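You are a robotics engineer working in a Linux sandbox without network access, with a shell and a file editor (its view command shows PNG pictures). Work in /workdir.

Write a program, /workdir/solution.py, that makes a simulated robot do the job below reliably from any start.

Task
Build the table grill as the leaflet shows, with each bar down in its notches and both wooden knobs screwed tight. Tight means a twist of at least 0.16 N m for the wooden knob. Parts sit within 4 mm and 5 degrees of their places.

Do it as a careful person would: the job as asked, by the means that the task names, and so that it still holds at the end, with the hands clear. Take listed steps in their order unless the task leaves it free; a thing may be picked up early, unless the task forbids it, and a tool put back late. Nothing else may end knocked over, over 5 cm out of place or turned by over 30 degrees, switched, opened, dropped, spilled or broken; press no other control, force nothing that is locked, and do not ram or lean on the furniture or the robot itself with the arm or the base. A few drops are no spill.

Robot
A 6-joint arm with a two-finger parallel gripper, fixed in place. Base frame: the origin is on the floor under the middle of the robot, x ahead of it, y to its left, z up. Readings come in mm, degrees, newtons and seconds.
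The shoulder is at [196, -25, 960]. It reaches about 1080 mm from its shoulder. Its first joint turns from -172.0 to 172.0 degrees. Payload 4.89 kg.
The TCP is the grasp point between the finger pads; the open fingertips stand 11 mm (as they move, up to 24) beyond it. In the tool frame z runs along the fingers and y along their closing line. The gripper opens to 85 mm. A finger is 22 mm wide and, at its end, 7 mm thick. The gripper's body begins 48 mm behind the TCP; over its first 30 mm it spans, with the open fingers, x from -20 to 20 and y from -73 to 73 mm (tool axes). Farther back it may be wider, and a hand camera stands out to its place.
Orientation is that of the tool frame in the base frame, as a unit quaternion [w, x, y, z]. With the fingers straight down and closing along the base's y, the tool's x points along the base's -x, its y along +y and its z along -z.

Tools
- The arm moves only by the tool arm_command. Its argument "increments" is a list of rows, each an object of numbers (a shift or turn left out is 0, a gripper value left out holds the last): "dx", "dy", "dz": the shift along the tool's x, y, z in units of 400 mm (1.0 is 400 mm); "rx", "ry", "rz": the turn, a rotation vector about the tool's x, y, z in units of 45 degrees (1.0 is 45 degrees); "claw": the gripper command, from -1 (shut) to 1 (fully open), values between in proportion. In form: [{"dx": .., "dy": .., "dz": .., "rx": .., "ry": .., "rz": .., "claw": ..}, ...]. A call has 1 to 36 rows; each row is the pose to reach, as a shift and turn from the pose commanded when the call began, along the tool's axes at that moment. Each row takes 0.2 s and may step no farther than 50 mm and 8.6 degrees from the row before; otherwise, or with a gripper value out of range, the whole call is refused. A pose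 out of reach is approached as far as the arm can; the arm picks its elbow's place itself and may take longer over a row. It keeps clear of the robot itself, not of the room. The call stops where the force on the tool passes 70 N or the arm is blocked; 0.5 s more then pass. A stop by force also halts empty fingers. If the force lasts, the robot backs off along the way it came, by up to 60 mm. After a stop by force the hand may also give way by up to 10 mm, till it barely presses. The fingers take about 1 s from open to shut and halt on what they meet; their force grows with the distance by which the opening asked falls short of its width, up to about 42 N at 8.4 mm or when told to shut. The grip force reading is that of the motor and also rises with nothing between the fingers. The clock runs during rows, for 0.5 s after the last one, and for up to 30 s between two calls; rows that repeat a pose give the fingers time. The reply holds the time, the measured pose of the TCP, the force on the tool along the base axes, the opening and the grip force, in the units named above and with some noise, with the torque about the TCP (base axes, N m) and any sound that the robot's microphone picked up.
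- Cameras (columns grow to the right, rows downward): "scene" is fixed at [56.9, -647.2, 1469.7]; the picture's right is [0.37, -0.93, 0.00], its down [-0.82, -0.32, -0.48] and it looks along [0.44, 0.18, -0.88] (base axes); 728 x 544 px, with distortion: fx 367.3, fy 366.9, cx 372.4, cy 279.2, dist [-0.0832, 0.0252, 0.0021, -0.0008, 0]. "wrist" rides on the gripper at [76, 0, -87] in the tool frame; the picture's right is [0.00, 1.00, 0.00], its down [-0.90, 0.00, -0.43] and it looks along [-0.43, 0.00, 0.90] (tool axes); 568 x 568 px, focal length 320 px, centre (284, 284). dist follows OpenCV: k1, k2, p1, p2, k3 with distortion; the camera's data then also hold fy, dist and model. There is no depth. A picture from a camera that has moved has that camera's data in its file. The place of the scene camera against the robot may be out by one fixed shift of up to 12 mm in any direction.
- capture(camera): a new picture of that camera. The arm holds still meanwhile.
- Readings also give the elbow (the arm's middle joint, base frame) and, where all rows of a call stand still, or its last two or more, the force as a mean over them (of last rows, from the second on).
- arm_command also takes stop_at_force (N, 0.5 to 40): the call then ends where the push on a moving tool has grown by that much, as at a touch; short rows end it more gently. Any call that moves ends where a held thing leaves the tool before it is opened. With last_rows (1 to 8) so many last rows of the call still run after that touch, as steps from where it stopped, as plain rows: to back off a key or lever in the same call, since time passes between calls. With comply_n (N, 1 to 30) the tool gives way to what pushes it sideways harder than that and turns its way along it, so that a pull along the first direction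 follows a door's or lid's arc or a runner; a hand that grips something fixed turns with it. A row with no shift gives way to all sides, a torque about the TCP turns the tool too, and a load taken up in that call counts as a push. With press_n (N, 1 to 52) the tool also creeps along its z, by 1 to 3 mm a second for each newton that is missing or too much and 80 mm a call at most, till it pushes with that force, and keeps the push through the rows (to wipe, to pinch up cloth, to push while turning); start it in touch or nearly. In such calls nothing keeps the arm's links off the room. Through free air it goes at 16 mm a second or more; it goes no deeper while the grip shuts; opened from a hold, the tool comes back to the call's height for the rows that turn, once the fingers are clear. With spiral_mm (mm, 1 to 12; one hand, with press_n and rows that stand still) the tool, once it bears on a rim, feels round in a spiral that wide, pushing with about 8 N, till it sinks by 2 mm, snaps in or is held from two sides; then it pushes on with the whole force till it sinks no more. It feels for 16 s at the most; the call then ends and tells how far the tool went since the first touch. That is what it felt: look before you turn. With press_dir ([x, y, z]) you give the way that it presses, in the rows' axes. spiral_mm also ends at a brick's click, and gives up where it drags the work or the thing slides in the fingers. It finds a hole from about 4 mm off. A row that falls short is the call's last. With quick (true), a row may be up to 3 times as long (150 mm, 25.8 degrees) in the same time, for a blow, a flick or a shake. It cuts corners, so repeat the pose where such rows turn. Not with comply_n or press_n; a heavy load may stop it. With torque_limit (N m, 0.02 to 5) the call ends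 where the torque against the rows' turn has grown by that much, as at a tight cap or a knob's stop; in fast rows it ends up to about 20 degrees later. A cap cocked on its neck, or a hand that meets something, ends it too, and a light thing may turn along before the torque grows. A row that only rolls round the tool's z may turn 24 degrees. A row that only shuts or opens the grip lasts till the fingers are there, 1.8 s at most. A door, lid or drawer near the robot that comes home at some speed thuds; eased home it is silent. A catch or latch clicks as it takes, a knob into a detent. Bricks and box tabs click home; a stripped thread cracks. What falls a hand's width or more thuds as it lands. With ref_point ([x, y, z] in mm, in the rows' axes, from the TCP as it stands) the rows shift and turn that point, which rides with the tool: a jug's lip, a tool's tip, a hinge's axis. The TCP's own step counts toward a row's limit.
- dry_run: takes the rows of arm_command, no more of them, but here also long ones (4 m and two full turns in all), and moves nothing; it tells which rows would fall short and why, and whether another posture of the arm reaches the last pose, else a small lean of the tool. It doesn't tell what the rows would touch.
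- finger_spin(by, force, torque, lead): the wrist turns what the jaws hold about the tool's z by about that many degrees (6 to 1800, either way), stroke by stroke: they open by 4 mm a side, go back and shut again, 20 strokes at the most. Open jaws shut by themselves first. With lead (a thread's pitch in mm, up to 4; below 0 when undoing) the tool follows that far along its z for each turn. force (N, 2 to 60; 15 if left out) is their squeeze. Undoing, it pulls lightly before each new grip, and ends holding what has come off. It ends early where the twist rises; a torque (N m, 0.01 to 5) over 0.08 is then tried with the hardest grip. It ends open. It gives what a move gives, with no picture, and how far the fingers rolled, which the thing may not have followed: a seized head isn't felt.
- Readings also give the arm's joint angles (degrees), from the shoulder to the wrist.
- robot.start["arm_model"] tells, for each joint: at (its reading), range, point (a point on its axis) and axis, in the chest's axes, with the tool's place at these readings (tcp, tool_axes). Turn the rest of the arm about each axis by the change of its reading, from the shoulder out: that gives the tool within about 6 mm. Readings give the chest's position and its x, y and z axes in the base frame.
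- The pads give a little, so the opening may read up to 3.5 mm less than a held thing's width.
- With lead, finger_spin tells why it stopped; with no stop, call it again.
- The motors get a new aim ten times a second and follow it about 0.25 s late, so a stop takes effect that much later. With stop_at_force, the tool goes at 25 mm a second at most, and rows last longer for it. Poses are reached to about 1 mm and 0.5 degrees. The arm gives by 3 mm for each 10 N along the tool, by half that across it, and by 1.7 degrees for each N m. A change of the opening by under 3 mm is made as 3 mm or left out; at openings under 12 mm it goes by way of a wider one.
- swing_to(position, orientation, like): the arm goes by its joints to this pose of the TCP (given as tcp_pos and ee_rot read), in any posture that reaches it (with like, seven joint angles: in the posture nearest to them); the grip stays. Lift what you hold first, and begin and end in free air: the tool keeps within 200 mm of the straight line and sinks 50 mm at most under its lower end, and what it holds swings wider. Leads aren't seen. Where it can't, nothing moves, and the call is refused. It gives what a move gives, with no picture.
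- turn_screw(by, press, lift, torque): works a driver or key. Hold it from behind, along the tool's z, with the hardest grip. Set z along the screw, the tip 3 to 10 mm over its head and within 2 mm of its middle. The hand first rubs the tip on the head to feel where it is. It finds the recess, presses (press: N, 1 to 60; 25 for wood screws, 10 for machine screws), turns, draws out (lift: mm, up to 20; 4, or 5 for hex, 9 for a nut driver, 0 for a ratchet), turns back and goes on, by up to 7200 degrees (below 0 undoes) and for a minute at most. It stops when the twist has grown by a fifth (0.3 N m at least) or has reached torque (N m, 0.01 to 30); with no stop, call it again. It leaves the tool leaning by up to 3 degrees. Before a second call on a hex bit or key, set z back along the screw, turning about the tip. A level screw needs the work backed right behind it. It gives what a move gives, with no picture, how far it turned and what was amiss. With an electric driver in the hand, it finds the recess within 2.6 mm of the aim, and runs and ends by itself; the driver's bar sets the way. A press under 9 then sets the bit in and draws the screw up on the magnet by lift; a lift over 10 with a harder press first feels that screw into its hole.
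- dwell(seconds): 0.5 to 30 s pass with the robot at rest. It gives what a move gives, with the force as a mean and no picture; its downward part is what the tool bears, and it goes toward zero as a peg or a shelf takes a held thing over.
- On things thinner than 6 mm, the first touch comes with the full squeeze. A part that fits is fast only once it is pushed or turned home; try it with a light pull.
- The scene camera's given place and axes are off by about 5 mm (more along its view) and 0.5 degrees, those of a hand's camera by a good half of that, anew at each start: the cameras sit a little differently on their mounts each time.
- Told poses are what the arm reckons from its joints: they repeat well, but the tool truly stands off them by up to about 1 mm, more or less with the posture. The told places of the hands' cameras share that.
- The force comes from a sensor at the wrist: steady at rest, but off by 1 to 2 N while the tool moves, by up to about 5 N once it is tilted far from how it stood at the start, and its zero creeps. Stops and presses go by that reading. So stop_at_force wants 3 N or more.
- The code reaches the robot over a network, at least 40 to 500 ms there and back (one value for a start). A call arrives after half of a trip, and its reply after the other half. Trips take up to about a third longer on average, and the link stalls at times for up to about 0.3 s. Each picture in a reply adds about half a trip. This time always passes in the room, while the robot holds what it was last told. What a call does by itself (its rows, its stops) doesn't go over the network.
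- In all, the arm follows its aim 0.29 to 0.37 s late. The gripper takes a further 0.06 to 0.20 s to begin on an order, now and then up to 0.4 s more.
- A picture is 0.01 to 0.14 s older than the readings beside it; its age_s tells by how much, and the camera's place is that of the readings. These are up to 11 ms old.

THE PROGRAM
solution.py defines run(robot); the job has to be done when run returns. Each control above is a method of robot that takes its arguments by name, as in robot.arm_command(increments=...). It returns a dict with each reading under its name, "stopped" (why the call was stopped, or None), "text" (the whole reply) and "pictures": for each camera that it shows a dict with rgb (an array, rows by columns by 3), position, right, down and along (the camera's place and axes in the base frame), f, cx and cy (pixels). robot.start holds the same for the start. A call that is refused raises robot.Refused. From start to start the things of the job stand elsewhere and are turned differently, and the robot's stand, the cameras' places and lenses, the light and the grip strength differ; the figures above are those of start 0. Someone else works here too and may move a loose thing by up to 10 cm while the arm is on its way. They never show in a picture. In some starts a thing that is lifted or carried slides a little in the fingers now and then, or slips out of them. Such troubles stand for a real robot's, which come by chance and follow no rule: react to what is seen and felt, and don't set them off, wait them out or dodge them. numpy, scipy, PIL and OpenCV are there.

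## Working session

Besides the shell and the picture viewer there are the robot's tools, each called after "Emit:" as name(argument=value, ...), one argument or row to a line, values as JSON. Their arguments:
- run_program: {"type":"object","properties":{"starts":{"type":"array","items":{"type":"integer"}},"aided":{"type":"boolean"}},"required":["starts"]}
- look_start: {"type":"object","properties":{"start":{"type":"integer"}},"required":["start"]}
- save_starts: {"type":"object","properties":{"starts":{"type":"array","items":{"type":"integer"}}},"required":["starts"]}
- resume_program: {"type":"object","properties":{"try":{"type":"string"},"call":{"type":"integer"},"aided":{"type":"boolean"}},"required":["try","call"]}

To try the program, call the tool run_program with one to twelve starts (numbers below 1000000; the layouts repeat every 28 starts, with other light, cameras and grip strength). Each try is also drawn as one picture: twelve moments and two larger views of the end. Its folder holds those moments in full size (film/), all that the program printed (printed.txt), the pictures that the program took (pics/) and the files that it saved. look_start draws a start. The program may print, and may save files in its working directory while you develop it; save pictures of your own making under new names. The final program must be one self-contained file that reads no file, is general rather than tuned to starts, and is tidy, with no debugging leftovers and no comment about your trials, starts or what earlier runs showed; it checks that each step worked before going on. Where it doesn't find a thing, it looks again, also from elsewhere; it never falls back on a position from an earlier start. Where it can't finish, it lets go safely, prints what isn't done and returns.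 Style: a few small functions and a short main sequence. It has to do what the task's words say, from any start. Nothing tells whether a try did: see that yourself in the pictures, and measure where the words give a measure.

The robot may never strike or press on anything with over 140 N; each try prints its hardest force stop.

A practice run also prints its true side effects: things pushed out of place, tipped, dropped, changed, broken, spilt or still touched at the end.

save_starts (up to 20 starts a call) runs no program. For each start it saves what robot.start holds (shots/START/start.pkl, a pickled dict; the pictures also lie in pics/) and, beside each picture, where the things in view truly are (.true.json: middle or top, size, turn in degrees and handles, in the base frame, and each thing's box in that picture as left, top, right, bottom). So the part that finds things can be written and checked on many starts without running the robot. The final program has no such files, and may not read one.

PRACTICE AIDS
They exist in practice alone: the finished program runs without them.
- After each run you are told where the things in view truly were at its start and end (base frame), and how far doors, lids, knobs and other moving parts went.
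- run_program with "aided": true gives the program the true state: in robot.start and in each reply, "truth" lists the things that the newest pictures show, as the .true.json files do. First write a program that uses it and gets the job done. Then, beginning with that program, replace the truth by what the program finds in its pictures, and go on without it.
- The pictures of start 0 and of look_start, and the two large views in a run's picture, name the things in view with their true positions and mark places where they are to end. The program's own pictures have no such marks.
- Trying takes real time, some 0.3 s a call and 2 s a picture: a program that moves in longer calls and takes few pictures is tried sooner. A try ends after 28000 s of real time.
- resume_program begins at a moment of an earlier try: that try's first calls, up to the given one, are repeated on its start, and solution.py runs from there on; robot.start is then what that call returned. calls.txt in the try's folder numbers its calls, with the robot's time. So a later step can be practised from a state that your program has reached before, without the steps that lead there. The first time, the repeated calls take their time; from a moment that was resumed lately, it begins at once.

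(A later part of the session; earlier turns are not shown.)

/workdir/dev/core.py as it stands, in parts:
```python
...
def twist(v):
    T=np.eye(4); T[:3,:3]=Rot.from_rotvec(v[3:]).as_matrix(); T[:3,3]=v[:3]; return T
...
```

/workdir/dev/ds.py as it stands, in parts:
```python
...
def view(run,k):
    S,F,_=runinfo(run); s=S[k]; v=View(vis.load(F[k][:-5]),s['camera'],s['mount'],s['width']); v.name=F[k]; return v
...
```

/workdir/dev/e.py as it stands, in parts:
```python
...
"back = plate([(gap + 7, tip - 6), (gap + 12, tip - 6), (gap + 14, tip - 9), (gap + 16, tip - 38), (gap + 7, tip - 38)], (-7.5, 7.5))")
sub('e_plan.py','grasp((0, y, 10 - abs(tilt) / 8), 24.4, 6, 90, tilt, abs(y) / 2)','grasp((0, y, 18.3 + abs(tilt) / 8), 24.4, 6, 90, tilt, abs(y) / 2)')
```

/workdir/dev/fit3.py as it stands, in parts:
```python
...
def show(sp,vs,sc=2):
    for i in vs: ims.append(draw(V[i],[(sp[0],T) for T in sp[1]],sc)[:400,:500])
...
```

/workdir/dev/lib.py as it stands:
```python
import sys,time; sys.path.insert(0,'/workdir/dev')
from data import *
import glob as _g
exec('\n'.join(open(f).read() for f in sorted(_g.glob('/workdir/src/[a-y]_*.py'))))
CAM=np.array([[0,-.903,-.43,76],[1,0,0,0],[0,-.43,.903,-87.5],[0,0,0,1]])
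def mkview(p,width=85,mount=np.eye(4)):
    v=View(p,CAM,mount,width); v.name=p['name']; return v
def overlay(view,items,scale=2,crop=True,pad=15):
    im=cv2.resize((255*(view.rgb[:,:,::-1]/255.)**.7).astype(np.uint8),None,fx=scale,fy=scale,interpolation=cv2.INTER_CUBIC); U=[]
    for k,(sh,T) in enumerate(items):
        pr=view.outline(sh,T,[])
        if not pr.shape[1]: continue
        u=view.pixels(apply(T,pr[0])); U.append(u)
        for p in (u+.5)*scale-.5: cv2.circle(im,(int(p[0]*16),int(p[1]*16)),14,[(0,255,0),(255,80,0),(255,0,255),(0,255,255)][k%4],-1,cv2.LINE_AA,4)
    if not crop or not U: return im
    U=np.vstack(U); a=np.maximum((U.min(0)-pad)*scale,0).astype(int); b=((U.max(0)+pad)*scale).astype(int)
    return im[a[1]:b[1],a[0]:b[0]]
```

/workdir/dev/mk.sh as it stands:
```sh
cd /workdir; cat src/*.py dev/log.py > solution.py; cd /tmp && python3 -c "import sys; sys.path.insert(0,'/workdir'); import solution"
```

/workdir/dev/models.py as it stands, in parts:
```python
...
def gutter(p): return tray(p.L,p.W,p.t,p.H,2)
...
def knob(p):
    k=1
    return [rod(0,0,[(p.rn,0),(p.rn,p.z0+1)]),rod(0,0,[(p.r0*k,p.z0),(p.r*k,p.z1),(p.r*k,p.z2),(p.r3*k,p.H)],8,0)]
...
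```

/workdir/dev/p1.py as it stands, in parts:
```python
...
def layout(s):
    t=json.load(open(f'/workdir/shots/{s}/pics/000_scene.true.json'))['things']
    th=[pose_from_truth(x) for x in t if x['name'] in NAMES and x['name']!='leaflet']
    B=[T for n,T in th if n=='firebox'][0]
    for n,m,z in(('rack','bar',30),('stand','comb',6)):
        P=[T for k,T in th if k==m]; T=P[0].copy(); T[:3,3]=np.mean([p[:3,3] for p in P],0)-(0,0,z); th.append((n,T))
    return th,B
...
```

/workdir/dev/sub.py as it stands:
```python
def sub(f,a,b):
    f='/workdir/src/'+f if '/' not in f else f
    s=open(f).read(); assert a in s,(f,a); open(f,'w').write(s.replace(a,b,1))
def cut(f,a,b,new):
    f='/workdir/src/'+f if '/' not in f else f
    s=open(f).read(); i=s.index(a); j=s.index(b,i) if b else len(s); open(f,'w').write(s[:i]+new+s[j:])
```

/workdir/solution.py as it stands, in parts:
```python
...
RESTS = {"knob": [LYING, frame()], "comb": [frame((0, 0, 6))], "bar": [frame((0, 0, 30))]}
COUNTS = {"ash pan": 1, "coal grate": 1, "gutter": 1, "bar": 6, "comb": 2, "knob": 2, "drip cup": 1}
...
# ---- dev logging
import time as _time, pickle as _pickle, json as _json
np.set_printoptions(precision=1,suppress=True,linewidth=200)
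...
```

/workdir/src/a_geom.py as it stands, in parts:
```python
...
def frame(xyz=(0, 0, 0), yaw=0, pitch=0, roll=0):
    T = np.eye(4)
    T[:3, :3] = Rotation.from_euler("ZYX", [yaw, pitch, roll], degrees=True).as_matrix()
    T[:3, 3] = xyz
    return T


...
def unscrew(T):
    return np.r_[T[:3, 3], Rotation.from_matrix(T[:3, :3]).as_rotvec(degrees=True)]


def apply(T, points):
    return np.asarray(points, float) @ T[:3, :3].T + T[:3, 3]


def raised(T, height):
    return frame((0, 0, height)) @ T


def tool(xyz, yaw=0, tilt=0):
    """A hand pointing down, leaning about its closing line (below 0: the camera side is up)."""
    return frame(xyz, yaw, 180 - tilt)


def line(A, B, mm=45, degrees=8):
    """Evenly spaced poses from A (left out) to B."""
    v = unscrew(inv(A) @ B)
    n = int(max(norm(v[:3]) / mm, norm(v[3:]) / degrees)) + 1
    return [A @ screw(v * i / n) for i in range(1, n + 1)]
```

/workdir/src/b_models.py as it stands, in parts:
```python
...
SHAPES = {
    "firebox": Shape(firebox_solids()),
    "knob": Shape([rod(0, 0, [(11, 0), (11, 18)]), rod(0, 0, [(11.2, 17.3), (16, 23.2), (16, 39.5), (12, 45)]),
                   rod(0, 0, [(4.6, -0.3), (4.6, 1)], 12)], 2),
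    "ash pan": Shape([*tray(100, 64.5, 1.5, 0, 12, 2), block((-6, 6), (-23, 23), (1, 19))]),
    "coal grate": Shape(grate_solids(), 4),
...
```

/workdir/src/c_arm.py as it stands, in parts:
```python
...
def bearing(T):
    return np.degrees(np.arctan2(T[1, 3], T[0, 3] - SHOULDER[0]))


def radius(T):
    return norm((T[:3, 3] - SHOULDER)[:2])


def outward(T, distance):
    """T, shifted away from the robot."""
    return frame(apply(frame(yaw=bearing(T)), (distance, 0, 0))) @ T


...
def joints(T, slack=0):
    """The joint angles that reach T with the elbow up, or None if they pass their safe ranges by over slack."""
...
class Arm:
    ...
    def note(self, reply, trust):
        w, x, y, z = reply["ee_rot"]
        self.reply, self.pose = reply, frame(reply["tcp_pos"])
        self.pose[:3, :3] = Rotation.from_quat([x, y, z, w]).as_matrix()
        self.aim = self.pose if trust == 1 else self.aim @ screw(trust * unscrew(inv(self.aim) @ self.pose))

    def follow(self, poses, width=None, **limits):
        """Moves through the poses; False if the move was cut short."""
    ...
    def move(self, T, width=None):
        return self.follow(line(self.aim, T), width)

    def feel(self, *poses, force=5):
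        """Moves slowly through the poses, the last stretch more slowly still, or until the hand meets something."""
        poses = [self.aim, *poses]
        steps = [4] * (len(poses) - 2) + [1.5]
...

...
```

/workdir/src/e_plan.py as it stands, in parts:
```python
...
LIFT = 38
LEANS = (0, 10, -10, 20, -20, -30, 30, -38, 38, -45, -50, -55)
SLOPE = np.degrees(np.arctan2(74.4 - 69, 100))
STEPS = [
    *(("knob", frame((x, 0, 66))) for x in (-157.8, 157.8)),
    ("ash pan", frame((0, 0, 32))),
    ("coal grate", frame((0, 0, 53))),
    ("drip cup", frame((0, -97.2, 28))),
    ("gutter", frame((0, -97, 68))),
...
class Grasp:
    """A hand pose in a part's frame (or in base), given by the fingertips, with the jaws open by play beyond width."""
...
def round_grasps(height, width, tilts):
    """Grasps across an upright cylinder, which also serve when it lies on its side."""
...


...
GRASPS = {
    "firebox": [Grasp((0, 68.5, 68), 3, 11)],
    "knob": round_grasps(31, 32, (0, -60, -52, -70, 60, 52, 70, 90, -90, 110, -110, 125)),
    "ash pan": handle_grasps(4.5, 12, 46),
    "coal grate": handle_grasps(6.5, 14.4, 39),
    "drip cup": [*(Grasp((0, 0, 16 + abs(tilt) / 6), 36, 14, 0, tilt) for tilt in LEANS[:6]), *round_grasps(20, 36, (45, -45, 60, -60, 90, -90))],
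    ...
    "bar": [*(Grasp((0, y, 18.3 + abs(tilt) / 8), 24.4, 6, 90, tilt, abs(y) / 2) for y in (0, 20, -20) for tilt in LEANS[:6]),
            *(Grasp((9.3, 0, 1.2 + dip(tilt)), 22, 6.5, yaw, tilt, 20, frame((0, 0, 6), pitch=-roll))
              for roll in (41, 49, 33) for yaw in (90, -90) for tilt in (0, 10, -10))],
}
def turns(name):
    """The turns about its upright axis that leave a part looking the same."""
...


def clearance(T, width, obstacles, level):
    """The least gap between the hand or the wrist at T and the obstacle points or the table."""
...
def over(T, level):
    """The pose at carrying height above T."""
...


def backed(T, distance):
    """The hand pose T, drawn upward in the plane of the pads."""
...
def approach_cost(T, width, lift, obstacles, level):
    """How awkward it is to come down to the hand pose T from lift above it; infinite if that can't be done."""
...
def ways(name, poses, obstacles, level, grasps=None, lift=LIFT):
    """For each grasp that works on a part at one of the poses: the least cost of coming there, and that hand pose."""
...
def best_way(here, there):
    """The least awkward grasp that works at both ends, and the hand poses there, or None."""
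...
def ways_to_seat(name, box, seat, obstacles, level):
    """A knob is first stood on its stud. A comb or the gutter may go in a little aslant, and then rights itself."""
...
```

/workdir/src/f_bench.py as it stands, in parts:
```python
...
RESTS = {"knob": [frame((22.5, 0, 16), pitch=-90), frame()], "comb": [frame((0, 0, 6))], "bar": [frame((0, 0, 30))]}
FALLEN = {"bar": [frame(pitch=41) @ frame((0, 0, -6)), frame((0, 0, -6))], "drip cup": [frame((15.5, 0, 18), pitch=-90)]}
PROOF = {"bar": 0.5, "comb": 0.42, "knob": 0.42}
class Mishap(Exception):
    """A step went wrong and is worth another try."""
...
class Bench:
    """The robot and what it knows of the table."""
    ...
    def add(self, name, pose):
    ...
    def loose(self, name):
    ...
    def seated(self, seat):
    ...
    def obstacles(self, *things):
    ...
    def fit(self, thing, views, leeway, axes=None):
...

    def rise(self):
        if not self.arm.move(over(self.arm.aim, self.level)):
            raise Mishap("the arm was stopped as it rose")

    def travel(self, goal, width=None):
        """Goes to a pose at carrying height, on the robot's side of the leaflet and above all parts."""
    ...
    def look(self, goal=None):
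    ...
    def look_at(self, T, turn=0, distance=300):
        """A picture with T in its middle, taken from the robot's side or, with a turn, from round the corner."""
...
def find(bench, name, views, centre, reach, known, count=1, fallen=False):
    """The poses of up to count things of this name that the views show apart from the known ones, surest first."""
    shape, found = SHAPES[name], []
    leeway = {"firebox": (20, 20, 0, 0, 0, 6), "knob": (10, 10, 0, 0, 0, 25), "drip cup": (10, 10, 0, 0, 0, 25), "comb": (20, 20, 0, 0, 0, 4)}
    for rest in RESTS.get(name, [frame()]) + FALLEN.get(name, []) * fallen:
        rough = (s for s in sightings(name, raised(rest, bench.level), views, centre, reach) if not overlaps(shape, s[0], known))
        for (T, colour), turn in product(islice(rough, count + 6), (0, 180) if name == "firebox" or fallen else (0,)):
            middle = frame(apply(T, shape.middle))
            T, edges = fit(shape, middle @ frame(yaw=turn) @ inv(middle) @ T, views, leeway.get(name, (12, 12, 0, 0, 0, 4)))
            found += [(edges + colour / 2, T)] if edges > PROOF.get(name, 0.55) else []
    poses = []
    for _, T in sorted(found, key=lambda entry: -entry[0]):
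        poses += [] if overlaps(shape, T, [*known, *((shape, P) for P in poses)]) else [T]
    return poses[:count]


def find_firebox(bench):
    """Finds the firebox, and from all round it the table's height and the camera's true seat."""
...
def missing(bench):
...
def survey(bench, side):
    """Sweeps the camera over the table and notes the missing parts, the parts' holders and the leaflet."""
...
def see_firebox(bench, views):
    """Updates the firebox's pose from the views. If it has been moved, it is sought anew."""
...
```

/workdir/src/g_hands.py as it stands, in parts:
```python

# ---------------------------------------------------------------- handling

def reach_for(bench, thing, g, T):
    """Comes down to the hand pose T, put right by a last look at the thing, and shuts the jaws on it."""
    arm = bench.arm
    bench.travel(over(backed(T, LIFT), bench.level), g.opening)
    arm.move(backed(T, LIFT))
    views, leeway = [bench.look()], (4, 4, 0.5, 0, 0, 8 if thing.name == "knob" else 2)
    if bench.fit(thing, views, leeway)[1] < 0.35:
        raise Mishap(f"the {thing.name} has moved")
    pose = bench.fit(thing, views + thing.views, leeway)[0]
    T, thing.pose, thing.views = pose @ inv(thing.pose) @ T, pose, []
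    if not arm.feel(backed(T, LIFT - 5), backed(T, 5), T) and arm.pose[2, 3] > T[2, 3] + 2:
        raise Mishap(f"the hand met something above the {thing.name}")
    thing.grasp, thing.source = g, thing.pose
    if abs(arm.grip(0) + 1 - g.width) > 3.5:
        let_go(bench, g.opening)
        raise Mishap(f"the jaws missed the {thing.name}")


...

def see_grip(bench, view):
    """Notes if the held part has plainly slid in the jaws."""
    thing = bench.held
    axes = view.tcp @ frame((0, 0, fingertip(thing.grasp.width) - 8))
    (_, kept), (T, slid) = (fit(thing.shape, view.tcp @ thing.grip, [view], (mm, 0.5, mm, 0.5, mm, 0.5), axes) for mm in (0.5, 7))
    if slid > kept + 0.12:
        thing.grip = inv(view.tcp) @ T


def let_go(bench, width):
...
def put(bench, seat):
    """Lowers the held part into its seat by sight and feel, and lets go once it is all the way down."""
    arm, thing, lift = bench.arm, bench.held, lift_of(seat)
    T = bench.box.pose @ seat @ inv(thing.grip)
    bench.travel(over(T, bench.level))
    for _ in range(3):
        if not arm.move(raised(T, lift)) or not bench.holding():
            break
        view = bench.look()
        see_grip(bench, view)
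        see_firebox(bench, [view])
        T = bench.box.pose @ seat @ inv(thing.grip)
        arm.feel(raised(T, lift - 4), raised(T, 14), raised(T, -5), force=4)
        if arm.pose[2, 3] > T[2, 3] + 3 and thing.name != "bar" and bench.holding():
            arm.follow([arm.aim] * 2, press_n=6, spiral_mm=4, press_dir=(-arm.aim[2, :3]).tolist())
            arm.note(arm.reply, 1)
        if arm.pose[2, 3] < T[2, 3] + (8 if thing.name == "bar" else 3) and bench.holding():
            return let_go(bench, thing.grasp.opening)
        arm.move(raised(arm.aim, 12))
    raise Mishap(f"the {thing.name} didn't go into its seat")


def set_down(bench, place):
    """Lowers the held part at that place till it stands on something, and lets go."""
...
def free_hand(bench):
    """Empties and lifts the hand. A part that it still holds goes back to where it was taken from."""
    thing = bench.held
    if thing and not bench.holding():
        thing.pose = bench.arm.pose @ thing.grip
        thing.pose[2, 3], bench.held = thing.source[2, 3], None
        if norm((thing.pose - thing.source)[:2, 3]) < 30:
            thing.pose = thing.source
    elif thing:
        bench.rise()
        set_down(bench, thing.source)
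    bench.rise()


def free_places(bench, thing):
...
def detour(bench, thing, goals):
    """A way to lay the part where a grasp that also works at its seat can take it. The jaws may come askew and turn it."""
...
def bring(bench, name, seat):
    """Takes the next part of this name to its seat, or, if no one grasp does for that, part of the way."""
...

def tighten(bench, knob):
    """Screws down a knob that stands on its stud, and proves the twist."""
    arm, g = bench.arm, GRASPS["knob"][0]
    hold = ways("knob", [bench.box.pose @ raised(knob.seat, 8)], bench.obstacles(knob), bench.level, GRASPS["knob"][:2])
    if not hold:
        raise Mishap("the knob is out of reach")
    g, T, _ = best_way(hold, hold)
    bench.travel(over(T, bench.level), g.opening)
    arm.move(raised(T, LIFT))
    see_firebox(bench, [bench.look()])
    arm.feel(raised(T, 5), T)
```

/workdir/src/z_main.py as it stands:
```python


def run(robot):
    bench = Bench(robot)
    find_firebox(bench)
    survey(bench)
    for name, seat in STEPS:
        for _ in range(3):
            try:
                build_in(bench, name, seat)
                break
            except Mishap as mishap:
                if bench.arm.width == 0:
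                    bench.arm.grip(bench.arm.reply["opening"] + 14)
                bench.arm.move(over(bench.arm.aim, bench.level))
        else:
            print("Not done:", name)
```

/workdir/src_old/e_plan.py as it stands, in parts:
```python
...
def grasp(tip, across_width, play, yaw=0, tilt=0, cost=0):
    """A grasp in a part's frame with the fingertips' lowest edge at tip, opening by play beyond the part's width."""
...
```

```bash
cd /workdir; grep -m3 -h "torque=0.25\|torque_limit" runs/024_start6/log.txt | cut -c1-200; grep -h "arm_co torque" runs/024_start*/log.txt | cut -c30-200 | head -4
python3 - <<'E'
import sys; sys.path.insert(0,'dev')
from sub import *
f='g_hands.py'
cut(f,'def reach_for','def see_grip','''def hover(bench, g, T):
    """Brings the open hand to just above T, and returns the view from there."""
    bench.travel(over(backed(T, LIFT), bench.level), g.opening)
    bench.arm.move(backed(T, LIFT))
    return bench.look()


def seize(bench, name, g, T):
    """Comes down to the hand pose T by feel and shuts the jaws."""
    arm = bench.arm
    if not arm.feel(backed(T, LIFT - 5), backed(T, 5), T) and arm.pose[2, 3] > T[2, 3] + 2:
        raise Mishap(f"the hand met something above the {name}")
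    if abs(arm.grip(0) + 1 - g.width) > 3.5:
        raise Mishap(f"the jaws missed the {name}")


def take(bench, thing, g, T):
    """Picks up a loose part, with the hand pose T put right by a last look."""
    arm, views, leeway = bench.arm, [hover(bench, g, T)], (4, 4, 0.5, 0, 0, 8 if thing.name == "knob" else 2)
    thing.source = thing.pose
    if bench.fit(thing, views, leeway)[1] < 0.35:
        raise Mishap(f"the {thing.name} has moved")
    pose = bench.fit(thing, views + thing.views, leeway)[0]
    seize(bench, thing.name, g, pose @ inv(thing.pose) @ T)
    bench.held, thing.grasp, thing.grip, thing.source = thing, g, inv(g.pose), pose
    if not arm.follow([*line(arm.aim, raised(arm.aim, LIFT), 10), *line(raised(arm.aim, LIFT), over(arm.aim, bench.level))]):
        raise Mishap(f"the {thing.name} didn't come up")


def take_hold(bench, name, g, T):
    """Shuts the jaws on the firebox or on a part of it, with the hand pose T put right by a last look."""
    before = bench.box.pose
    see_firebox(bench, [hover(bench, g, T)])
    seize(bench, name, g, bench.box.pose @ inv(before) @ T)


''')
sub(f,'''        arm.move(raised(arm.aim, 12))
''','''        arm.move(raised(arm.aim, 12))
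    if not bench.holding():
        thing.source = bench.box.pose @ seat
''')
sub(f,'''        set_down(bench, thing.source)
''','''        set_down(bench, thing.source)
    elif bench.arm.width == 0:
        let_go(bench, bench.arm.reply["opening"] + 7)
''')
cut(f,'def tighten',None,'''def tighten(bench, knob):
    """Screws down a knob that stands on its stud, and proves the twist."""
    arm = bench.arm
    holds = ways("knob", [bench.box.pose @ raised(knob.seat, 8)], bench.obstacles(knob), bench.level, GRASPS["knob"][:2])
    if not holds:
        raise Mishap("the knob is out of reach")
    g, T, _ = best_way(holds, holds)
    take_hold(bench, "knob", g, T)
    for _ in range(5):
        arm.note(bench.robot.finger_spin(by=1080, force=20, lead=1.25, torque=TWIST), 1)
        if "torque asked for" in arm.reply["text"]:
            break
    arm.grip(0)
    free = arm.follow([arm.aim @ frame(yaw=k) for k in range(2, 40, 2)], torque_limit=TWIST)
    let_go(bench, g.opening)
    if free:
        knob.seat = None
        raise Mishap("the knob turns without getting tight")
    knob.views = [bench.look()]


def in_reach(box):
    """Whether the hand can work upright at both studs, and nearly so at the combs and the gutter."""
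    spots = [((-158, 0, 150), 0), ((158, 0, 150), 0), ((0, -97, 150), 5), ((0, 50, 170), 5)]
    return all(joints(tool(apply(box, spot), bearing(box), lean)) is not None for spot, lean in spots)


def nearer_place(bench):
    """The closest pose for the firebox that has all seats in reach and leaves room round the loose things, or None."""
    box, best, result = bench.box, np.inf, None
    others = np.vstack([apply(thing.pose, thing.shape.points[::2])[:, :2] for thing in bench.things
                        if thing is not box and thing.seat is None and thing.name != "stand"])
    for yaw, way in product(range(-24, 25, 4), range(-45, 46, 15)):
        shifts = (frame(apply(frame(yaw=bearing(box.pose) + way), (-length, 0, 0))) for length in range(0, 200, 3))
        T = next((T for shift in shifts if in_reach(outward(T := shift @ box.pose @ frame(yaw=yaw), 6))), None)
        if T is not None:
            gaps = [cdist(apply(P, box.shape.points[::4])[:, :2], others).min() for P in line(box.pose, T, 20)]
            cost = norm(T[:3, 3] - box.pose[:3, 3]) + abs(yaw) / 2 - min(gaps[-1], 35)
            if min(gaps) > 8 and cost < best:
                best, result = cost, T
    return result


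def draw_firebox(bench):
    """If seats are out of reach, slides the firebox nearer by its wall, where the table is free for that."""
    box, arm, g = bench.box, bench.arm, GRASPS["firebox"][0]
    if in_reach(outward(box.pose, 1)) or (goal := nearer_place(bench)) is None:
        return
    options = [box.pose @ frame(yaw=yaw) @ g.pose @ frame(yaw=flip) for yaw in (0, 180) for flip in (0, 180)]
    T = min(options, key=lambda T: radius(T) + approach_cost(T, g.opening, LIFT, bench.obstacles(), bench.level))
    take_hold(bench, "firebox", g, T)
    grip = inv(arm.aim) @ box.pose
    arm.follow(line(arm.aim, goal @ inv(grip), 4, 1.5), stop_at_force=25)
    box.pose = frame((*(arm.aim @ grip)[:2, 3], bench.level), unscrew(arm.aim @ grip)[5])
    let_go(bench, g.opening)
    bench.rise()
    box.pose, _ = bench.fit(box, [bench.look_at(box.pose)], (15, 15, 0, 0, 0, 8))


def inspect(bench, thing):
    """Checks that the part and those like it are in their seats. One that isn't counts as loose again."""
    bench.rise()
    views = [*thing.views, bench.look_at(bench.box.pose)]
    see_firebox(bench, views)
    for part in [part for part in bench.things if part.name == thing.name and part.seat is not None]:
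        (_, there), (T, best) = (bench.fit(part, views, [leeway] * 6) for leeway in (0.7, 4.5))
        part.checked = there > max(0.35, best - 0.07)
        if not part.checked and part.name != "knob":
            part.seat, part.source, part.pose = None, T, T if best > 0.5 else part.pose
    if not thing.checked:
        raise Mishap(f"the {thing.name} isn't in its seat")


def build_in(bench, name, seat):
    free_hand(bench)
    if name == "knob":
        draw_firebox(bench)
    if not bench.seated(seat):
        bring(bench, name, seat)
    if thing := bench.seated(seat):
        if name == "knob":
            bench.rise()
            tighten(bench, thing)
        inspect(bench, thing)
''')
sub(f,'# ---------------------------------------------------------------- handling\n','# ---------------------------------------------------------------- handling\n\nTWIST = 0.25\n\n')
f='f_bench.py'
sub(f,'''    def rise(self):''','''    def holding(self):
        return self.arm.reply["opening"] > self.held.grasp.width / 2

    def rise(self):''')
sub(f,'''[frame(pitch=41) @ frame((0, 0, -6)), frame((0, 0, -6))]''','''[frame((-9.3, 0, 0), pitch=41) @ frame((0, 0, -6))]''')
sub(f,'''            middle = frame(apply(T, shape.middle))
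            T, edges = fit(shape, middle @ frame(yaw=turn) @ inv(middle) @ T, views,''','''            T, edges = fit(shape, T @ inv(rest) @ frame(yaw=turn) @ rest, views,''')
sub('e_plan.py','''Grasp((9.3, 0, 1.2''','''Grasp((9.8, 0, 1.2''')
sub('e_plan.py','(41, 49, 33)','(41, 49)')
open('src/z_main.py','w').write('''

# ---------------------------------------------------------------- the job

def get_bearings(bench):
    find_firebox(bench)
    for side in (1, -1):
        if missing(bench):
            survey(bench, side)


def attempt(action, bench, *details):
    try:
        action(bench, *details)
        return True
    except (Mishap, bench.robot.Refused) as trouble:
        print("Setback:", trouble)
        return False


def undone(bench):
    return [i for i, (_, seat) in enumerate(STEPS) if not (bench.seated(seat) and bench.seated(seat).checked)]


def run(robot):
    bench, tries = Bench(robot), [0] * len(STEPS)
    if attempt(get_bearings, bench) or attempt(get_bearings, bench):
        while (steps := undone(bench)) and tries[steps[0]] < 6:
            tries[steps[0]] += 1
            attempt(build_in, bench, *STEPS[steps[0]])
    attempt(free_hand, bench) or attempt(free_hand, bench)
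    left = [STEPS[i][0] for i in undone(bench)]
    print("Not built in: " + ", ".join(left) if left else "The grill is built.")
''')
E
cat > dev/sim.py <<'E'
# geometry-only run through the whole job for each layout
from p1 import *
def job(s):
    th,B=layout(s); t0=time.time(); b=Bench.__new__(Bench); b.things=[]; b.held=None; b.level=750
    for n,T in th: b.add(n,T)
    b.box=next(t for t in b.things if t.name=='firebox')
    b.ground=np.vstack([apply(T,SHAPES[n].points)[:,:2] for n,T in th if n not in('firebox','leaflet','rack','stand')])
    out=f'{s}:'; L=lambda T:'%.0f'%np.degrees(np.arccos(-T[2,2]*.99999))
    if not in_reach(outward(b.box.pose,1)):
        g=nearer_place(b); out+=' NODRAG' if g is None else ' drag%.0f'%norm((g-b.box.pose)[:2,3]); b.box.pose=b.box.pose if g is None else g
    for name,seat in STEPS:
        if len(sys.argv)>2 and name.split()[-1] not in sys.argv[2].split(',') :
            th=sorted(b.loose(name),key=lambda t:norm((t.pose-b.box.pose)[:2,3]))
            if th: th[0].seat=seat
            continue
        for _ in range(3):
            way=None
            for t in sorted(b.loose(name),key=lambda t:norm((t.pose-b.box.pose)[:2,3])):
                obs=b.obstacles(t); goals=ways_to_seat(name,b.box.pose,seat,obs,750)
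                direct=best_way(ways(name,[t.pose],obs,750,goals),goals)
                way=direct or detour(b,t,goals)
                if way: break
                out+=f' [{name} goals {len(goals)}]'
            if not way: out+=f' FAIL {name}'; break
            g,a,z=way
            if direct:
                if name!='bar' or max(int(L(a)),int(L(z)))>15: out+=f' {name.split()[-1][:3]}{L(a)}>{L(z)}'
                t.seat=seat; break
            out+=f' ({name.split()[-1][:3]} {L(a)}>{L(z)} w{g.width})'; t.pose=z@inv(g.pose)
        if name=='knob' and not ways('knob',[b.box.pose@raised(seat,8)],b.obstacles(t),750,GRASPS['knob'][:2]): out+=' NOSPIN'
    return out+f' t={time.time()-t0:.0f}'
if __name__=='__main__':
    from multiprocessing import Pool
    for r in Pool(2).imap(job,eval(sys.argv[1])): print(r,flush=True)
E
export OMP_NUM_THREADS=1 OPENBLAS_NUM_THREADS=1; time python3 dev/sim.py "range(28)"
```

```text
 50  188     finger by=1080 torque=0.25 [827.1 361.9 869.2] F [0.9 0.2 0.5] Mz 0.02 w 47.6 
 51  252     finger by=1080 torque=0.25 [827.  362.2 868.4] F [0.5 0.5 0.4] Mz 0.03 w 47.6 
 52  287     finger by=1080 torque=0.25 [827.  362.2 867.7] F [0.6 0.2 0.7] Mz 0.03 w 47.6 t the wrist rose to the torqu
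25 [ 905.9 -228.7  864.2] F [ 0.9  1.2 -0.2] Mz -0.3 w 31.2 row 3: the torque grew by the
25 [ 738.  -497.7  864.2] F [1.9 1.  0.2] Mz -0.27 w 31.6 row 3: the torque grew by the
25 [ 836.7 -113.6  865.7] F [ 0.7 -0.2 -0.5] Mz -0.27 w 31.3 row 3: the torque grew by the
25 [868.8 200.8 866.2] F [0.8 0.9 0.1] Mz -0.26 w 31.6 row 3: the torque grew by the
0: (kno 35>35 w32) kno20>70 kno20>70 pan0>0 [coal grate goals 14] FAIL coal grate cup0>0 gut0>0 com0>0 com0>0 t=18
1: kno20>70 kno30>60 pan0>0 gra38>38 cup0>0 gut0>0 com0>0 com0>0 t=13
2: kno20>70 kno20>70 pan0>0 gra38>38 cup0>0 gut0>0 com0>0 com0>0 t=14
3: (kno 20>20 w32) kno20>70 kno20>70 pan0>0 gra20>20 cup0>0 gut0>0 com0>0 com0>0 t=17
4: kno20>70 kno30>60 pan0>0 gra10>10 cup0>0 gut0>0 com0>0 com0>0 t=16
5: kno30>60 kno20>70 pan0>0 gra30>30 cup0>0 gut0>0 com0>0 com0>0 t=15
6: kno0>0 kno20>70 pan0>0 gra30>30 cup0>0 gut0>0 com0>0 com0>0 t=16
7: drag21 (kno 0>0 w32) kno20>70 kno20>70 pan0>0 gra20>20 cup0>0 gut0>0 com0>0 com0>6 t=18
8: drag0 kno20>70 kno20>70 pan0>0 gra10>10 cup0>0 gut0>0 com0>0 com0>0 t=16
9: kno20>70 kno20>70 pan0>0 gra30>30 cup0>0 gut0>0 com0>0 com0>0 t=14
10: kno38>52 (kno 0>0 w32) kno20>70 pan0>0 gra0>0 cup0>0 gut0>0 com0>0 com0>0 t=19
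11: (kno 0>0 w32) kno20>70 FAIL knob pan0>0 gra20>20 cup0>0 gut0>0 com0>0 com0>0 t=16
12: kno20>70 kno20>70 pan0>0 gra20>20 cup0>0 gut0>0 com0>0 com0>0 t=15
13: kno20>70 (kno 0>0 w32) kno30>60 pan0>0 gra30>30 cup0>0 gut0>0 com0>0 com0>0 t=19
14: drag12 kno20>70 kno20>70 pan0>0 (gra 45>45 w14.4) gra0>0 cup0>0 gut0>0 com0>0 com0>3 t=18
15: kno30>60 (kno 22>20 w32) kno20>70 pan0>0 gra0>0 FAIL drip cup gut0>0 com0>0 com0>0 t=17
16: drag48 kno20>70 kno20>70 pan0>0 (gra 30>30 w39) gra0>0 cup0>0 gut20>20 com0>0 com0>6 t=18
17: drag0 kno20>70 kno20>70 pan0>0 gra38>38 cup0>0 gut0>0 com0>0 com0>3 t=15
18: drag60 kno20>70 kno38>52 pan0>0 gra30>30 cup0>0 gut0>0 com0>0 com0>6 t=18
19: kno20>70 (kno 0>0 w32) kno20>70 pan0>0 gra10>10 cup0>0 gut0>0 com0>0 com0>0 t=18
20: kno20>70 kno20>70 pan0>0 gra0>0 cup0>0 gut0>0 com0>0 com0>0 t=16
21: kno30>60 kno20>70 pan0>0 gra20>20 cup0>0 gut0>0 com0>0 com0>0 t=16
22: drag0 kno0>0 kno20>70 pan0>0 (gra 45>45 w14.4) gra0>0 cup0>0 gut0>0 com0>0 com0>3 t=20
23: drag9 kno20>70 kno20>70 pan0>0 gra30>30 cup0>0 gut0>0 com0>0 com0>3 t=15
24: drag12 kno20>70 kno20>70 pan0>0 (gra 38>38 w39) gra0>0 cup0>0 gut0>0 com0>0 com0>3 t=18
25: kno20>70 kno20>70 pan0>0 gra10>10 cup0>0 gut0>0 com0>0 com0>0 t=15
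26: drag24 [knob goals 14] kno20>70 [knob goals 14] FAIL knob pan0>0 gra30>30 cup10>10 gut10>10 com0>0 com0>0 t=22
27: kno38>52 (kno 0>0 w32) kno30>60 pan0>0 gra20>20 cup0>0 gut0>0 com0>0 com0>0 t=19
real	3m56.396s
user	7m46.809s
sys	0m0.265s
```

```bash
cd /workdir; export OMP_NUM_THREADS=1 OPENBLAS_NUM_THREADS=1; cat > dev/g4.py <<'E'
from p1 import *
from collections import Counter
for s in range(28):
    c=Counter(n for n,T in layout(s)[0]); m={n:k-c[n] for n,k in COUNTS.items() if k!=c[n]}
    if m: print(s,'missing',m)
th,B=layout(26); print([(n,T[:2,3].round(),round(radius(T)),round(unscrew(T@inv(RESTS['knob'][0]))[5]-bearing(T))) for n,T in th if n=='knob'],B[:2,3],[(n,T[:2,3].round()) for n,T in th if n in('rack','gutter','drip cup')])
th,B=layout(0); G=[T for n,T in th if n=='coal grate'][0]
rest=[x for x in th if x[0] not in('knob','ash pan','coal grate')]+[('knob',B@frame((x,0,66))) for x in(-158,158)]
for skew in (0,5,10,15,20,25,30,40,-10,-20):
    o=''
    for w,yaw in((14.4,90),(39,0)):
      for tilt in (-42,-45,-48,-51,-54,-57,-60,42,45,48,51,54):
        for turn in turns('coal grate'):
            g=Grasp((0,0,6.5+dip(tilt)),w,15,yaw,tilt); T=G@frame(yaw=skew)@turn@g.pose
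            if joints(T,8) is not None and joints(T,180)[2]>8:
                q=joints(T,8); cl=min((clearance(T,g.opening,apply(P,SHAPES[n].skin),750),n) for n,P in rest)
                o+=f' | w{w} t{tilt} b{q[2]:.0f} s{q[5]:.0f} c{cl[0]:.0f}{cl[1][:4]}'
    print(skew,o)
E
python3 dev/g4.py
```

```text
11 missing {'knob': 1}
15 missing {'drip cup': 1}
[('knob', array([773.,  -4.]), 713, -81), ('knob', array([ 711., -253.]), 698, 42)] [887.5  173.57] [('drip cup', array([ 696., -140.])), ('gutter', array([ 615., -208.])), ('rack', array([ 857., -194.]))]
0 
5  | w14.4 t-51 b10 s-166 c7bar | w14.4 t-54 b12 s-167 c7bar | w14.4 t-57 b12 s-167 c3comb | w14.4 t-60 b12 s-168 c-12bar | w14.4 t51 b10 s14 c-2bar | w14.4 t54 b12 s13 c-10bar
10  | w14.4 t-45 b11 s-169 c7bar | w14.4 t-48 b15 s-169 c2fire | w14.4 t-51 b18 s-170 c-3fire | w14.4 t-54 b19 s-170 c-5fire | w14.4 t-57 b20 s-171 c-6fire | w14.4 t-60 b20 s-172 c-13bar | w14.4 t45 b11 s11 c7bar | w14.4 t48 b15 s11 c2fire | w14.4 t51 b18 s10 c-3fire | w14.4 t54 b19 s10 c-10bar
15  | w14.4 t-42 b11 s-173 c7bar | w14.4 t-45 b17 s-173 c-0fire | w14.4 t-48 b20 s-174 c-10fire | w14.4 t-51 b22 s-174 c-18fire | w14.4 t-54 b24 s-174 c-22fire | w14.4 t-57 b25 s-175 c-24fire | w14.4 t-60 b24 s-175 c-24fire | w14.4 t42 b11 s7 c7bar | w14.4 t45 b17 s7 c-0fire | w14.4 t48 b20 s6 c-10fire | w14.4 t51 b22 s6 c-18fire | w14.4 t54 b24 s6 c-22fire
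20  | w14.4 t-42 b15 s-178 c-99bar | w14.4 t-45 b20 s-178 c-99bar | w14.4 t-48 b23 s-178 c-99bar | w14.4 t-51 b25 s-178 c-99bar | w14.4 t-54 b27 s-178 c-99bar | w14.4 t42 b15 s2 c6fire | w14.4 t45 b20 s2 c-7fire | w14.4 t48 b23 s2 c-19fire | w14.4 t51 b25 s2 c-29fire | w14.4 t54 b27 s2 c-37fire
25  | w14.4 t-42 b18 s178 c-99bar | w14.4 t42 b18 s-2 c4fire | w14.4 t45 b22 s-2 c-9fire | w14.4 t48 b25 s-2 c-22fire | w14.4 t51 b27 s-2 c-33fire | w14.4 t54 b29 s-2 c-42fire
30  | w14.4 t-42 b19 s174 c4fire | w14.4 t-45 b23 s174 c-9fire | w14.4 t-48 b26 s174 c-22fire | w14.4 t-51 b28 s174 c-34fire | w14.4 t-54 b29 s175 c-43fire | w14.4 t-57 b30 s175 c-50fire | w14.4 t-60 b30 s175 c-52fire | w14.4 t42 b19 s-6 c4fire | w14.4 t45 b23 s-6 c-9fire | w14.4 t48 b26 s-6 c-22fire | w14.4 t51 b28 s-6 c-34fire | w14.4 t54 b29 s-5 c-43fire
40  | w14.4 t-42 b17 s164 c7bar | w14.4 t-45 b22 s165 c-6fire | w14.4 t-48 b25 s166 c-20fire | w14.4 t-51 b27 s166 c-34fire | w14.4 t-54 b28 s167 c-48fire | w14.4 t-57 b29 s168 c-48fire | w14.4 t-60 b29 s169 c-48fire | w14.4 t42 b17 s-16 c7bar | w14.4 t45 b22 s-15 c-6fire | w14.4 t48 b25 s-14 c-20fire | w14.4 t51 b27 s-14 c-34fire | w14.4 t54 b28 s-13 c-48fire
-10 
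-20 
```

```bash
cd /workdir; export OMP_NUM_THREADS=1 OPENBLAS_NUM_THREADS=1; cat > dev/g5.py <<'E'
from p1 import *
th,B=layout(26); b=Bench.__new__(Bench); b.things=[]; b.held=None; b.level=750
for n,T in th: b.add(n,T)
b.box=next(t for t in b.things if t.name=='firebox')
G=nearer_place(b); print(unscrew(B),unscrew(G))
k=b.loose('knob')[0]
im=np.full((700,700,3),255,np.uint8)
for P,col in((B,(200,200,200)),(G,(0,0,255))):
    b.box.pose=P; obs=b.obstacles(k); print(len(ways('knob',[k.pose],obs,750)))
    for p in obs: cv2.circle(im,(int(350-p[1]),int(1200-p[0])),1,col,-1)
for p in apply(k.pose,k.shape.points): cv2.circle(im,(int(350-p[1]),int(1200-p[0])),1,(255,0,0),-1)
cv2.imwrite('dev/t.png',im[150:620])
E
python3 dev/g5.py
```

```text
[887.5  173.57 750.     0.     0.    91.  ] [864.7  181.05 750.     0.     0.    83.  ]
0
0
```

View /workdir/dev/t.png

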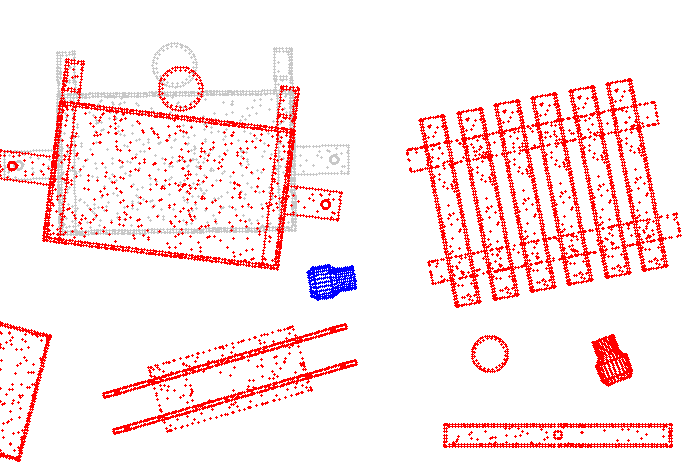

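```bash
cd /workdir; export OMP_NUM_THREADS=1 OPENBLAS_NUM_THREADS=1; python3 - <<'E'
import sys; sys.path.insert(0,'dev')
from sub import *
f='e_plan.py'
sub(f,"LEANS = (0, 10, -10, 20, -20, -30, 30, -38, 38, -45, -50, -55)","LEANS = (0, 10, -10, 20, -20, -30, 30, -38, 38, -42, 42, -45, -48, -52, -56)")
sub(f,'''"knob": round_grasps(31, 32, (0, -60, -52, -70, 60, 52, 70, 90, -90, 110, -110, 125)),''',
'''"knob": [*round_grasps(31, 32, (0, -60, -52, -70, 60, 52, 70, 90, -90, 110, -110, 125)), *round_grasps(6, 22, (90, -90, 115, -115))],''')
E
cat > dev/log.py <<'E'

# ---- dev logging
import time as _time, pickle as _pickle, json as _json
np.set_printoptions(precision=1,suppress=True,linewidth=200)
_f=open('log.txt','w',buffering=1); _S=SimpleNamespace(n=0,t=0,truth=[],depth=0,bench=None,pic=0,w=85,states={},fits=[])
_NAMES={'grill firebox':'firebox','wooden knob':'knob','fat gutter':'gutter','notched comb':'comb','grill bar':'bar'}
def _log(*a): print(f'{_S.n:3d} {_S.t:4.0f}',*a,file=_f)
_g=open('brief.txt','w',buffering=1)
def _b(x): _g.write(x+' '); _g.flush()
def _v(v): return ','.join('%.0f'%x for x in np.round(v)+0.)
def _nm(sh): return next((k for k,v in SHAPES.items() if v is sh),'?')
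def _mid(name,T): return apply(T,(0,0,11.5) if name=='bar' else SHAPES[name].middle)
def _truth(name,T):
    c=_mid(name,T); L=[t for t in _S.truth if _NAMES.get(t['name'],t['name'])==name]
    return min(L,key=lambda t:norm(c-t['centre'])) if L else None
def _true(name,T):
    t=_truth(name,T); return f"true{np.array(t['centre'])-_mid(name,T)} tilt{t['tilt']}" if t else ''
class _R:
    def __init__(s,r): s.r=r; s.start=r.start; s.Refused=r.Refused
    def __getattr__(s,k):
        fn=getattr(s.r,k)
        def call(**a):
            r=fn(**a); _S.n+=1; _S.t=r.get('time',_S.t)
            if k=='capture':
                _S.truth=r.get('truth',[]); B=_S.bench
                if B: _S.states[_S.n]=dict(width=B.arm.reply['opening'],box=None if B.box is None else B.box.pose,things=[(t.name,t.pose.copy(),t.seat,t.grip if t is B.held else None) for t in B.things],mount=B.mount,camera=B.camera,level=B.level,truth=_S.truth,at=r['pictures']['wrist']['position']); _pickle.dump(_S.states,open('states.pkl','wb'))
            else:
                extra={x:v for x,v in a.items() if x not in('increments','press_dir','force','lead')}
                odd=[l for l in r['text'].split('\n') if any(w in l for w in('sound','reach','heard'))]
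                if extra or r['stopped'] or odd or (k=='arm_command' and len(a['increments'])==2 and abs(r['opening']-_S.w)>1): _log('   ',k[:6],*(f'{x[:6]}={v}' for x,v in extra.items()),np.array(r['tcp_pos']),'F',np.array(r['wrist_force']),'Mz',r['moment'][2],'w',r['opening'],(r['stopped'] or '')[11:40],*[o[:200] for o in odd],*[x[-22:] for x in r['text'].split('\n') if 'first touch' in x])
                if 'spiral_mm' in a: _b('SP'+''.join(x.split(':')[1].replace(' ','') for x in r['text'].split('\n') if 'first touch' in x))
                if 'torque_limit' in a: _b(f"Mz{r['moment'][2]}")
                if odd: _b(f'[{_S.n} '+odd[0][:60]+']')
                if r['stopped'] and (not extra or 'left the' in r['stopped']): _b(f'[{_S.n} '+r['stopped'][8:45]+' '+_v(r['tcp_pos'])+']')
            _S.w=r.get('opening',_S.w)
            return r
        return call
_fit=fit
def fit(shape,T,views,leeway,axes=None,others=()):
    P,e=_fit(shape,T,views,leeway,axes,others)
    if not _S.depth:
        A=frame(apply(T,shape.middle)) if axes is None else axes; d=unscrew(inv(A)@P@inv(T)@A)
        _log('  fit',_nm(shape),len(views),leeway[0],f'{e:.2f}',d,'hand' if axes is not None else '',_true(_nm(shape),P)); _S.fits.append((e,d))
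    return P,e
def _wrap(name,quiet=False,show=None,before=None):
    fn=globals()[name]
    def w(*a,**k):
        if before: before(*a)
        if not show: _log(name,*[x if isinstance(x,str) else getattr(x,'name','') for x in a[1:]])
        _S.depth+=quiet; t=_time.process_time()
        try: r=fn(*a,**k)
        except Mishap as m:
            if not getattr(m,'told',0): m.told=1; _b(f'!!{_S.n} {m}'); _log('!! MISHAP',name,m)
            raise
        finally: _S.depth-=quiet
        if show and not _S.depth: _log(name,show(r,*a),f'cpu{_time.process_time()-t:.0f}')
        return r
    globals()[name]=w
_lean=lambda T:'%.0f'%np.degrees(np.arccos(-T[2,2]*.99999))
_tag=lambda x:(lambda *a:_b(x))
_wrap('find',True,lambda r,b,n,*a:n+' '+' '.join(_true(n,T) for T in r))
_wrap('find_firebox',True,lambda r,b:_true('firebox',b.box.pose)+f' level {b.level:.1f}')
_wrap('tumbled',True,lambda r,b,t,v:_b(f'TUM{r[1]*100:.0f}') or f'{r[1]:.2f} '+_true(t.name,r[0])+' mine %.0f'%np.degrees(np.arccos(r[0][2,2]*.9999)))
_wrap('sight',False,lambda r,b,t:(r or _b('unseen'),f'{t.name} {r} '+_true(t.name,t.pose))[1])
_wrap('survey',True,lambda r,b,*a:(missing(b) and _b(str(missing(b))) or '')+' '.join(t.name[:4]+str(t.pose[:2,3].round().astype(int)) for t in b.things),_tag('SURVEY'))
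_wrap('detour',False,lambda r,b,t,g:f'{t.name} goals {len(g)} found {bool(r)}',_tag('DETOUR'))
_wrap('take',before=lambda b,t,g,T:_log(f'  grasp {GRASPS[t.name].index(g)} w{g.width} lean {_lean(T)} slant {np.degrees(np.arcsin(T[2,1])):.0f} q6 {joints(T,180)[5]:.0f}'))
_wrap('build_in',before=lambda b,n,s:_b(f'\n{_S.n} {n.split()[-1]}:'))
_wrap('set_down',before=_tag('SETDOWN'))
for _n in ('put','tighten','inspect'): _wrap(_n)
_th=take_hold
def take_hold(b,n,g,T):
    if n=='firebox': _b('DRAG')
    return _th(b,n,g,T)
_in=inspect
def inspect(b,t):
    _S.fits=[]
    try: _in(b,t)
    finally:
        F=_S.fits
        if F and F[0][0]<.55: _b(f'B{F[0][0]*100:.0f}')
        for (a,_),(c,d) in zip(F[1::2],F[2::2]):
            if a<.48 or c>a+.04: _b(f'V{a*100:.0f}/{c*100:.0f}({_v(d)})')
_sg=see_grip
def see_grip(bench,view):
    th=bench.held; N=view.tcp@inv(th.grasp.pose); t=_truth(th.name,N)
    if t:
        d=(np.array(t['centre'])-_mid(th.name,N))@view.tcp[:3,:3]; dt=t['tilt']-np.degrees(np.arccos(N[2,2]*.99999)); _log('  in hand true',d,round(dt))
        if norm(d)>3 or abs(dt)>2: _b(f'T({_v(d)};{dt:.0f})')
    g0=th.grip; _S.fits=[]; _sg(bench,view); (a,_),(c,d)=_S.fits[0],_S.fits[-1]
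    if th.grip is not g0 or c>a+.07: _b(('SLID' if th.grip is not g0 else 'H')+f'{a*100:.0f}/{c*100:.0f}({_v(d)})')
_lg=let_go
def let_go(bench,w):
    if bench.held:
        z=(inv(bench.box.pose)@bench.arm.pose@bench.held.grip)[2,3]; _log('  let go at z',round(z,1)); _b(f'z{z:.1f}')
    return _lg(bench,w)
_init=Bench.__init__
def _i(s,r): _init(s,r); _S.bench=s
Bench.__init__=_i
_run=run
def run(robot):
    try: _run(_R(robot))
    finally: _b(f'\nEND {_S.n} t{_S.t:.0f} cpu{_time.process_time():.0f}\n'); _log('END cpu',round(_time.process_time()))
E
sed -i 's/^from types import SimpleNamespace\n//' src/a_geom.py; grep -n SimpleNamespace src/*.py; sed -i '/^from types import SimpleNamespace$/d' src/a_geom.py; sed -i 's/^import time as _time, pickle/from types import SimpleNamespace\nimport time as _time, pickle/' dev/log.py
python3 dev/sim.py "[0,26]"; sh dev/mk.sh; python3 -m pyflakes solution.py 2>&1 | head
```

```text
src/a_geom.py:8:from types import SimpleNamespace
0: (kno 0>0 w22) kno20>70 kno20>70 pan0>0 (gra 48>48 w14.4) gra0>0 cup0>0 gut0>0 com0>0 com0>0 t=19
26: drag24 (kno 25>25 w22) kno20>70 kno20>70 pan0>0 gra30>30 cup10>10 gut10>10 com0>0 com0>0 t=16
python3.13: No module named pyflakes
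```

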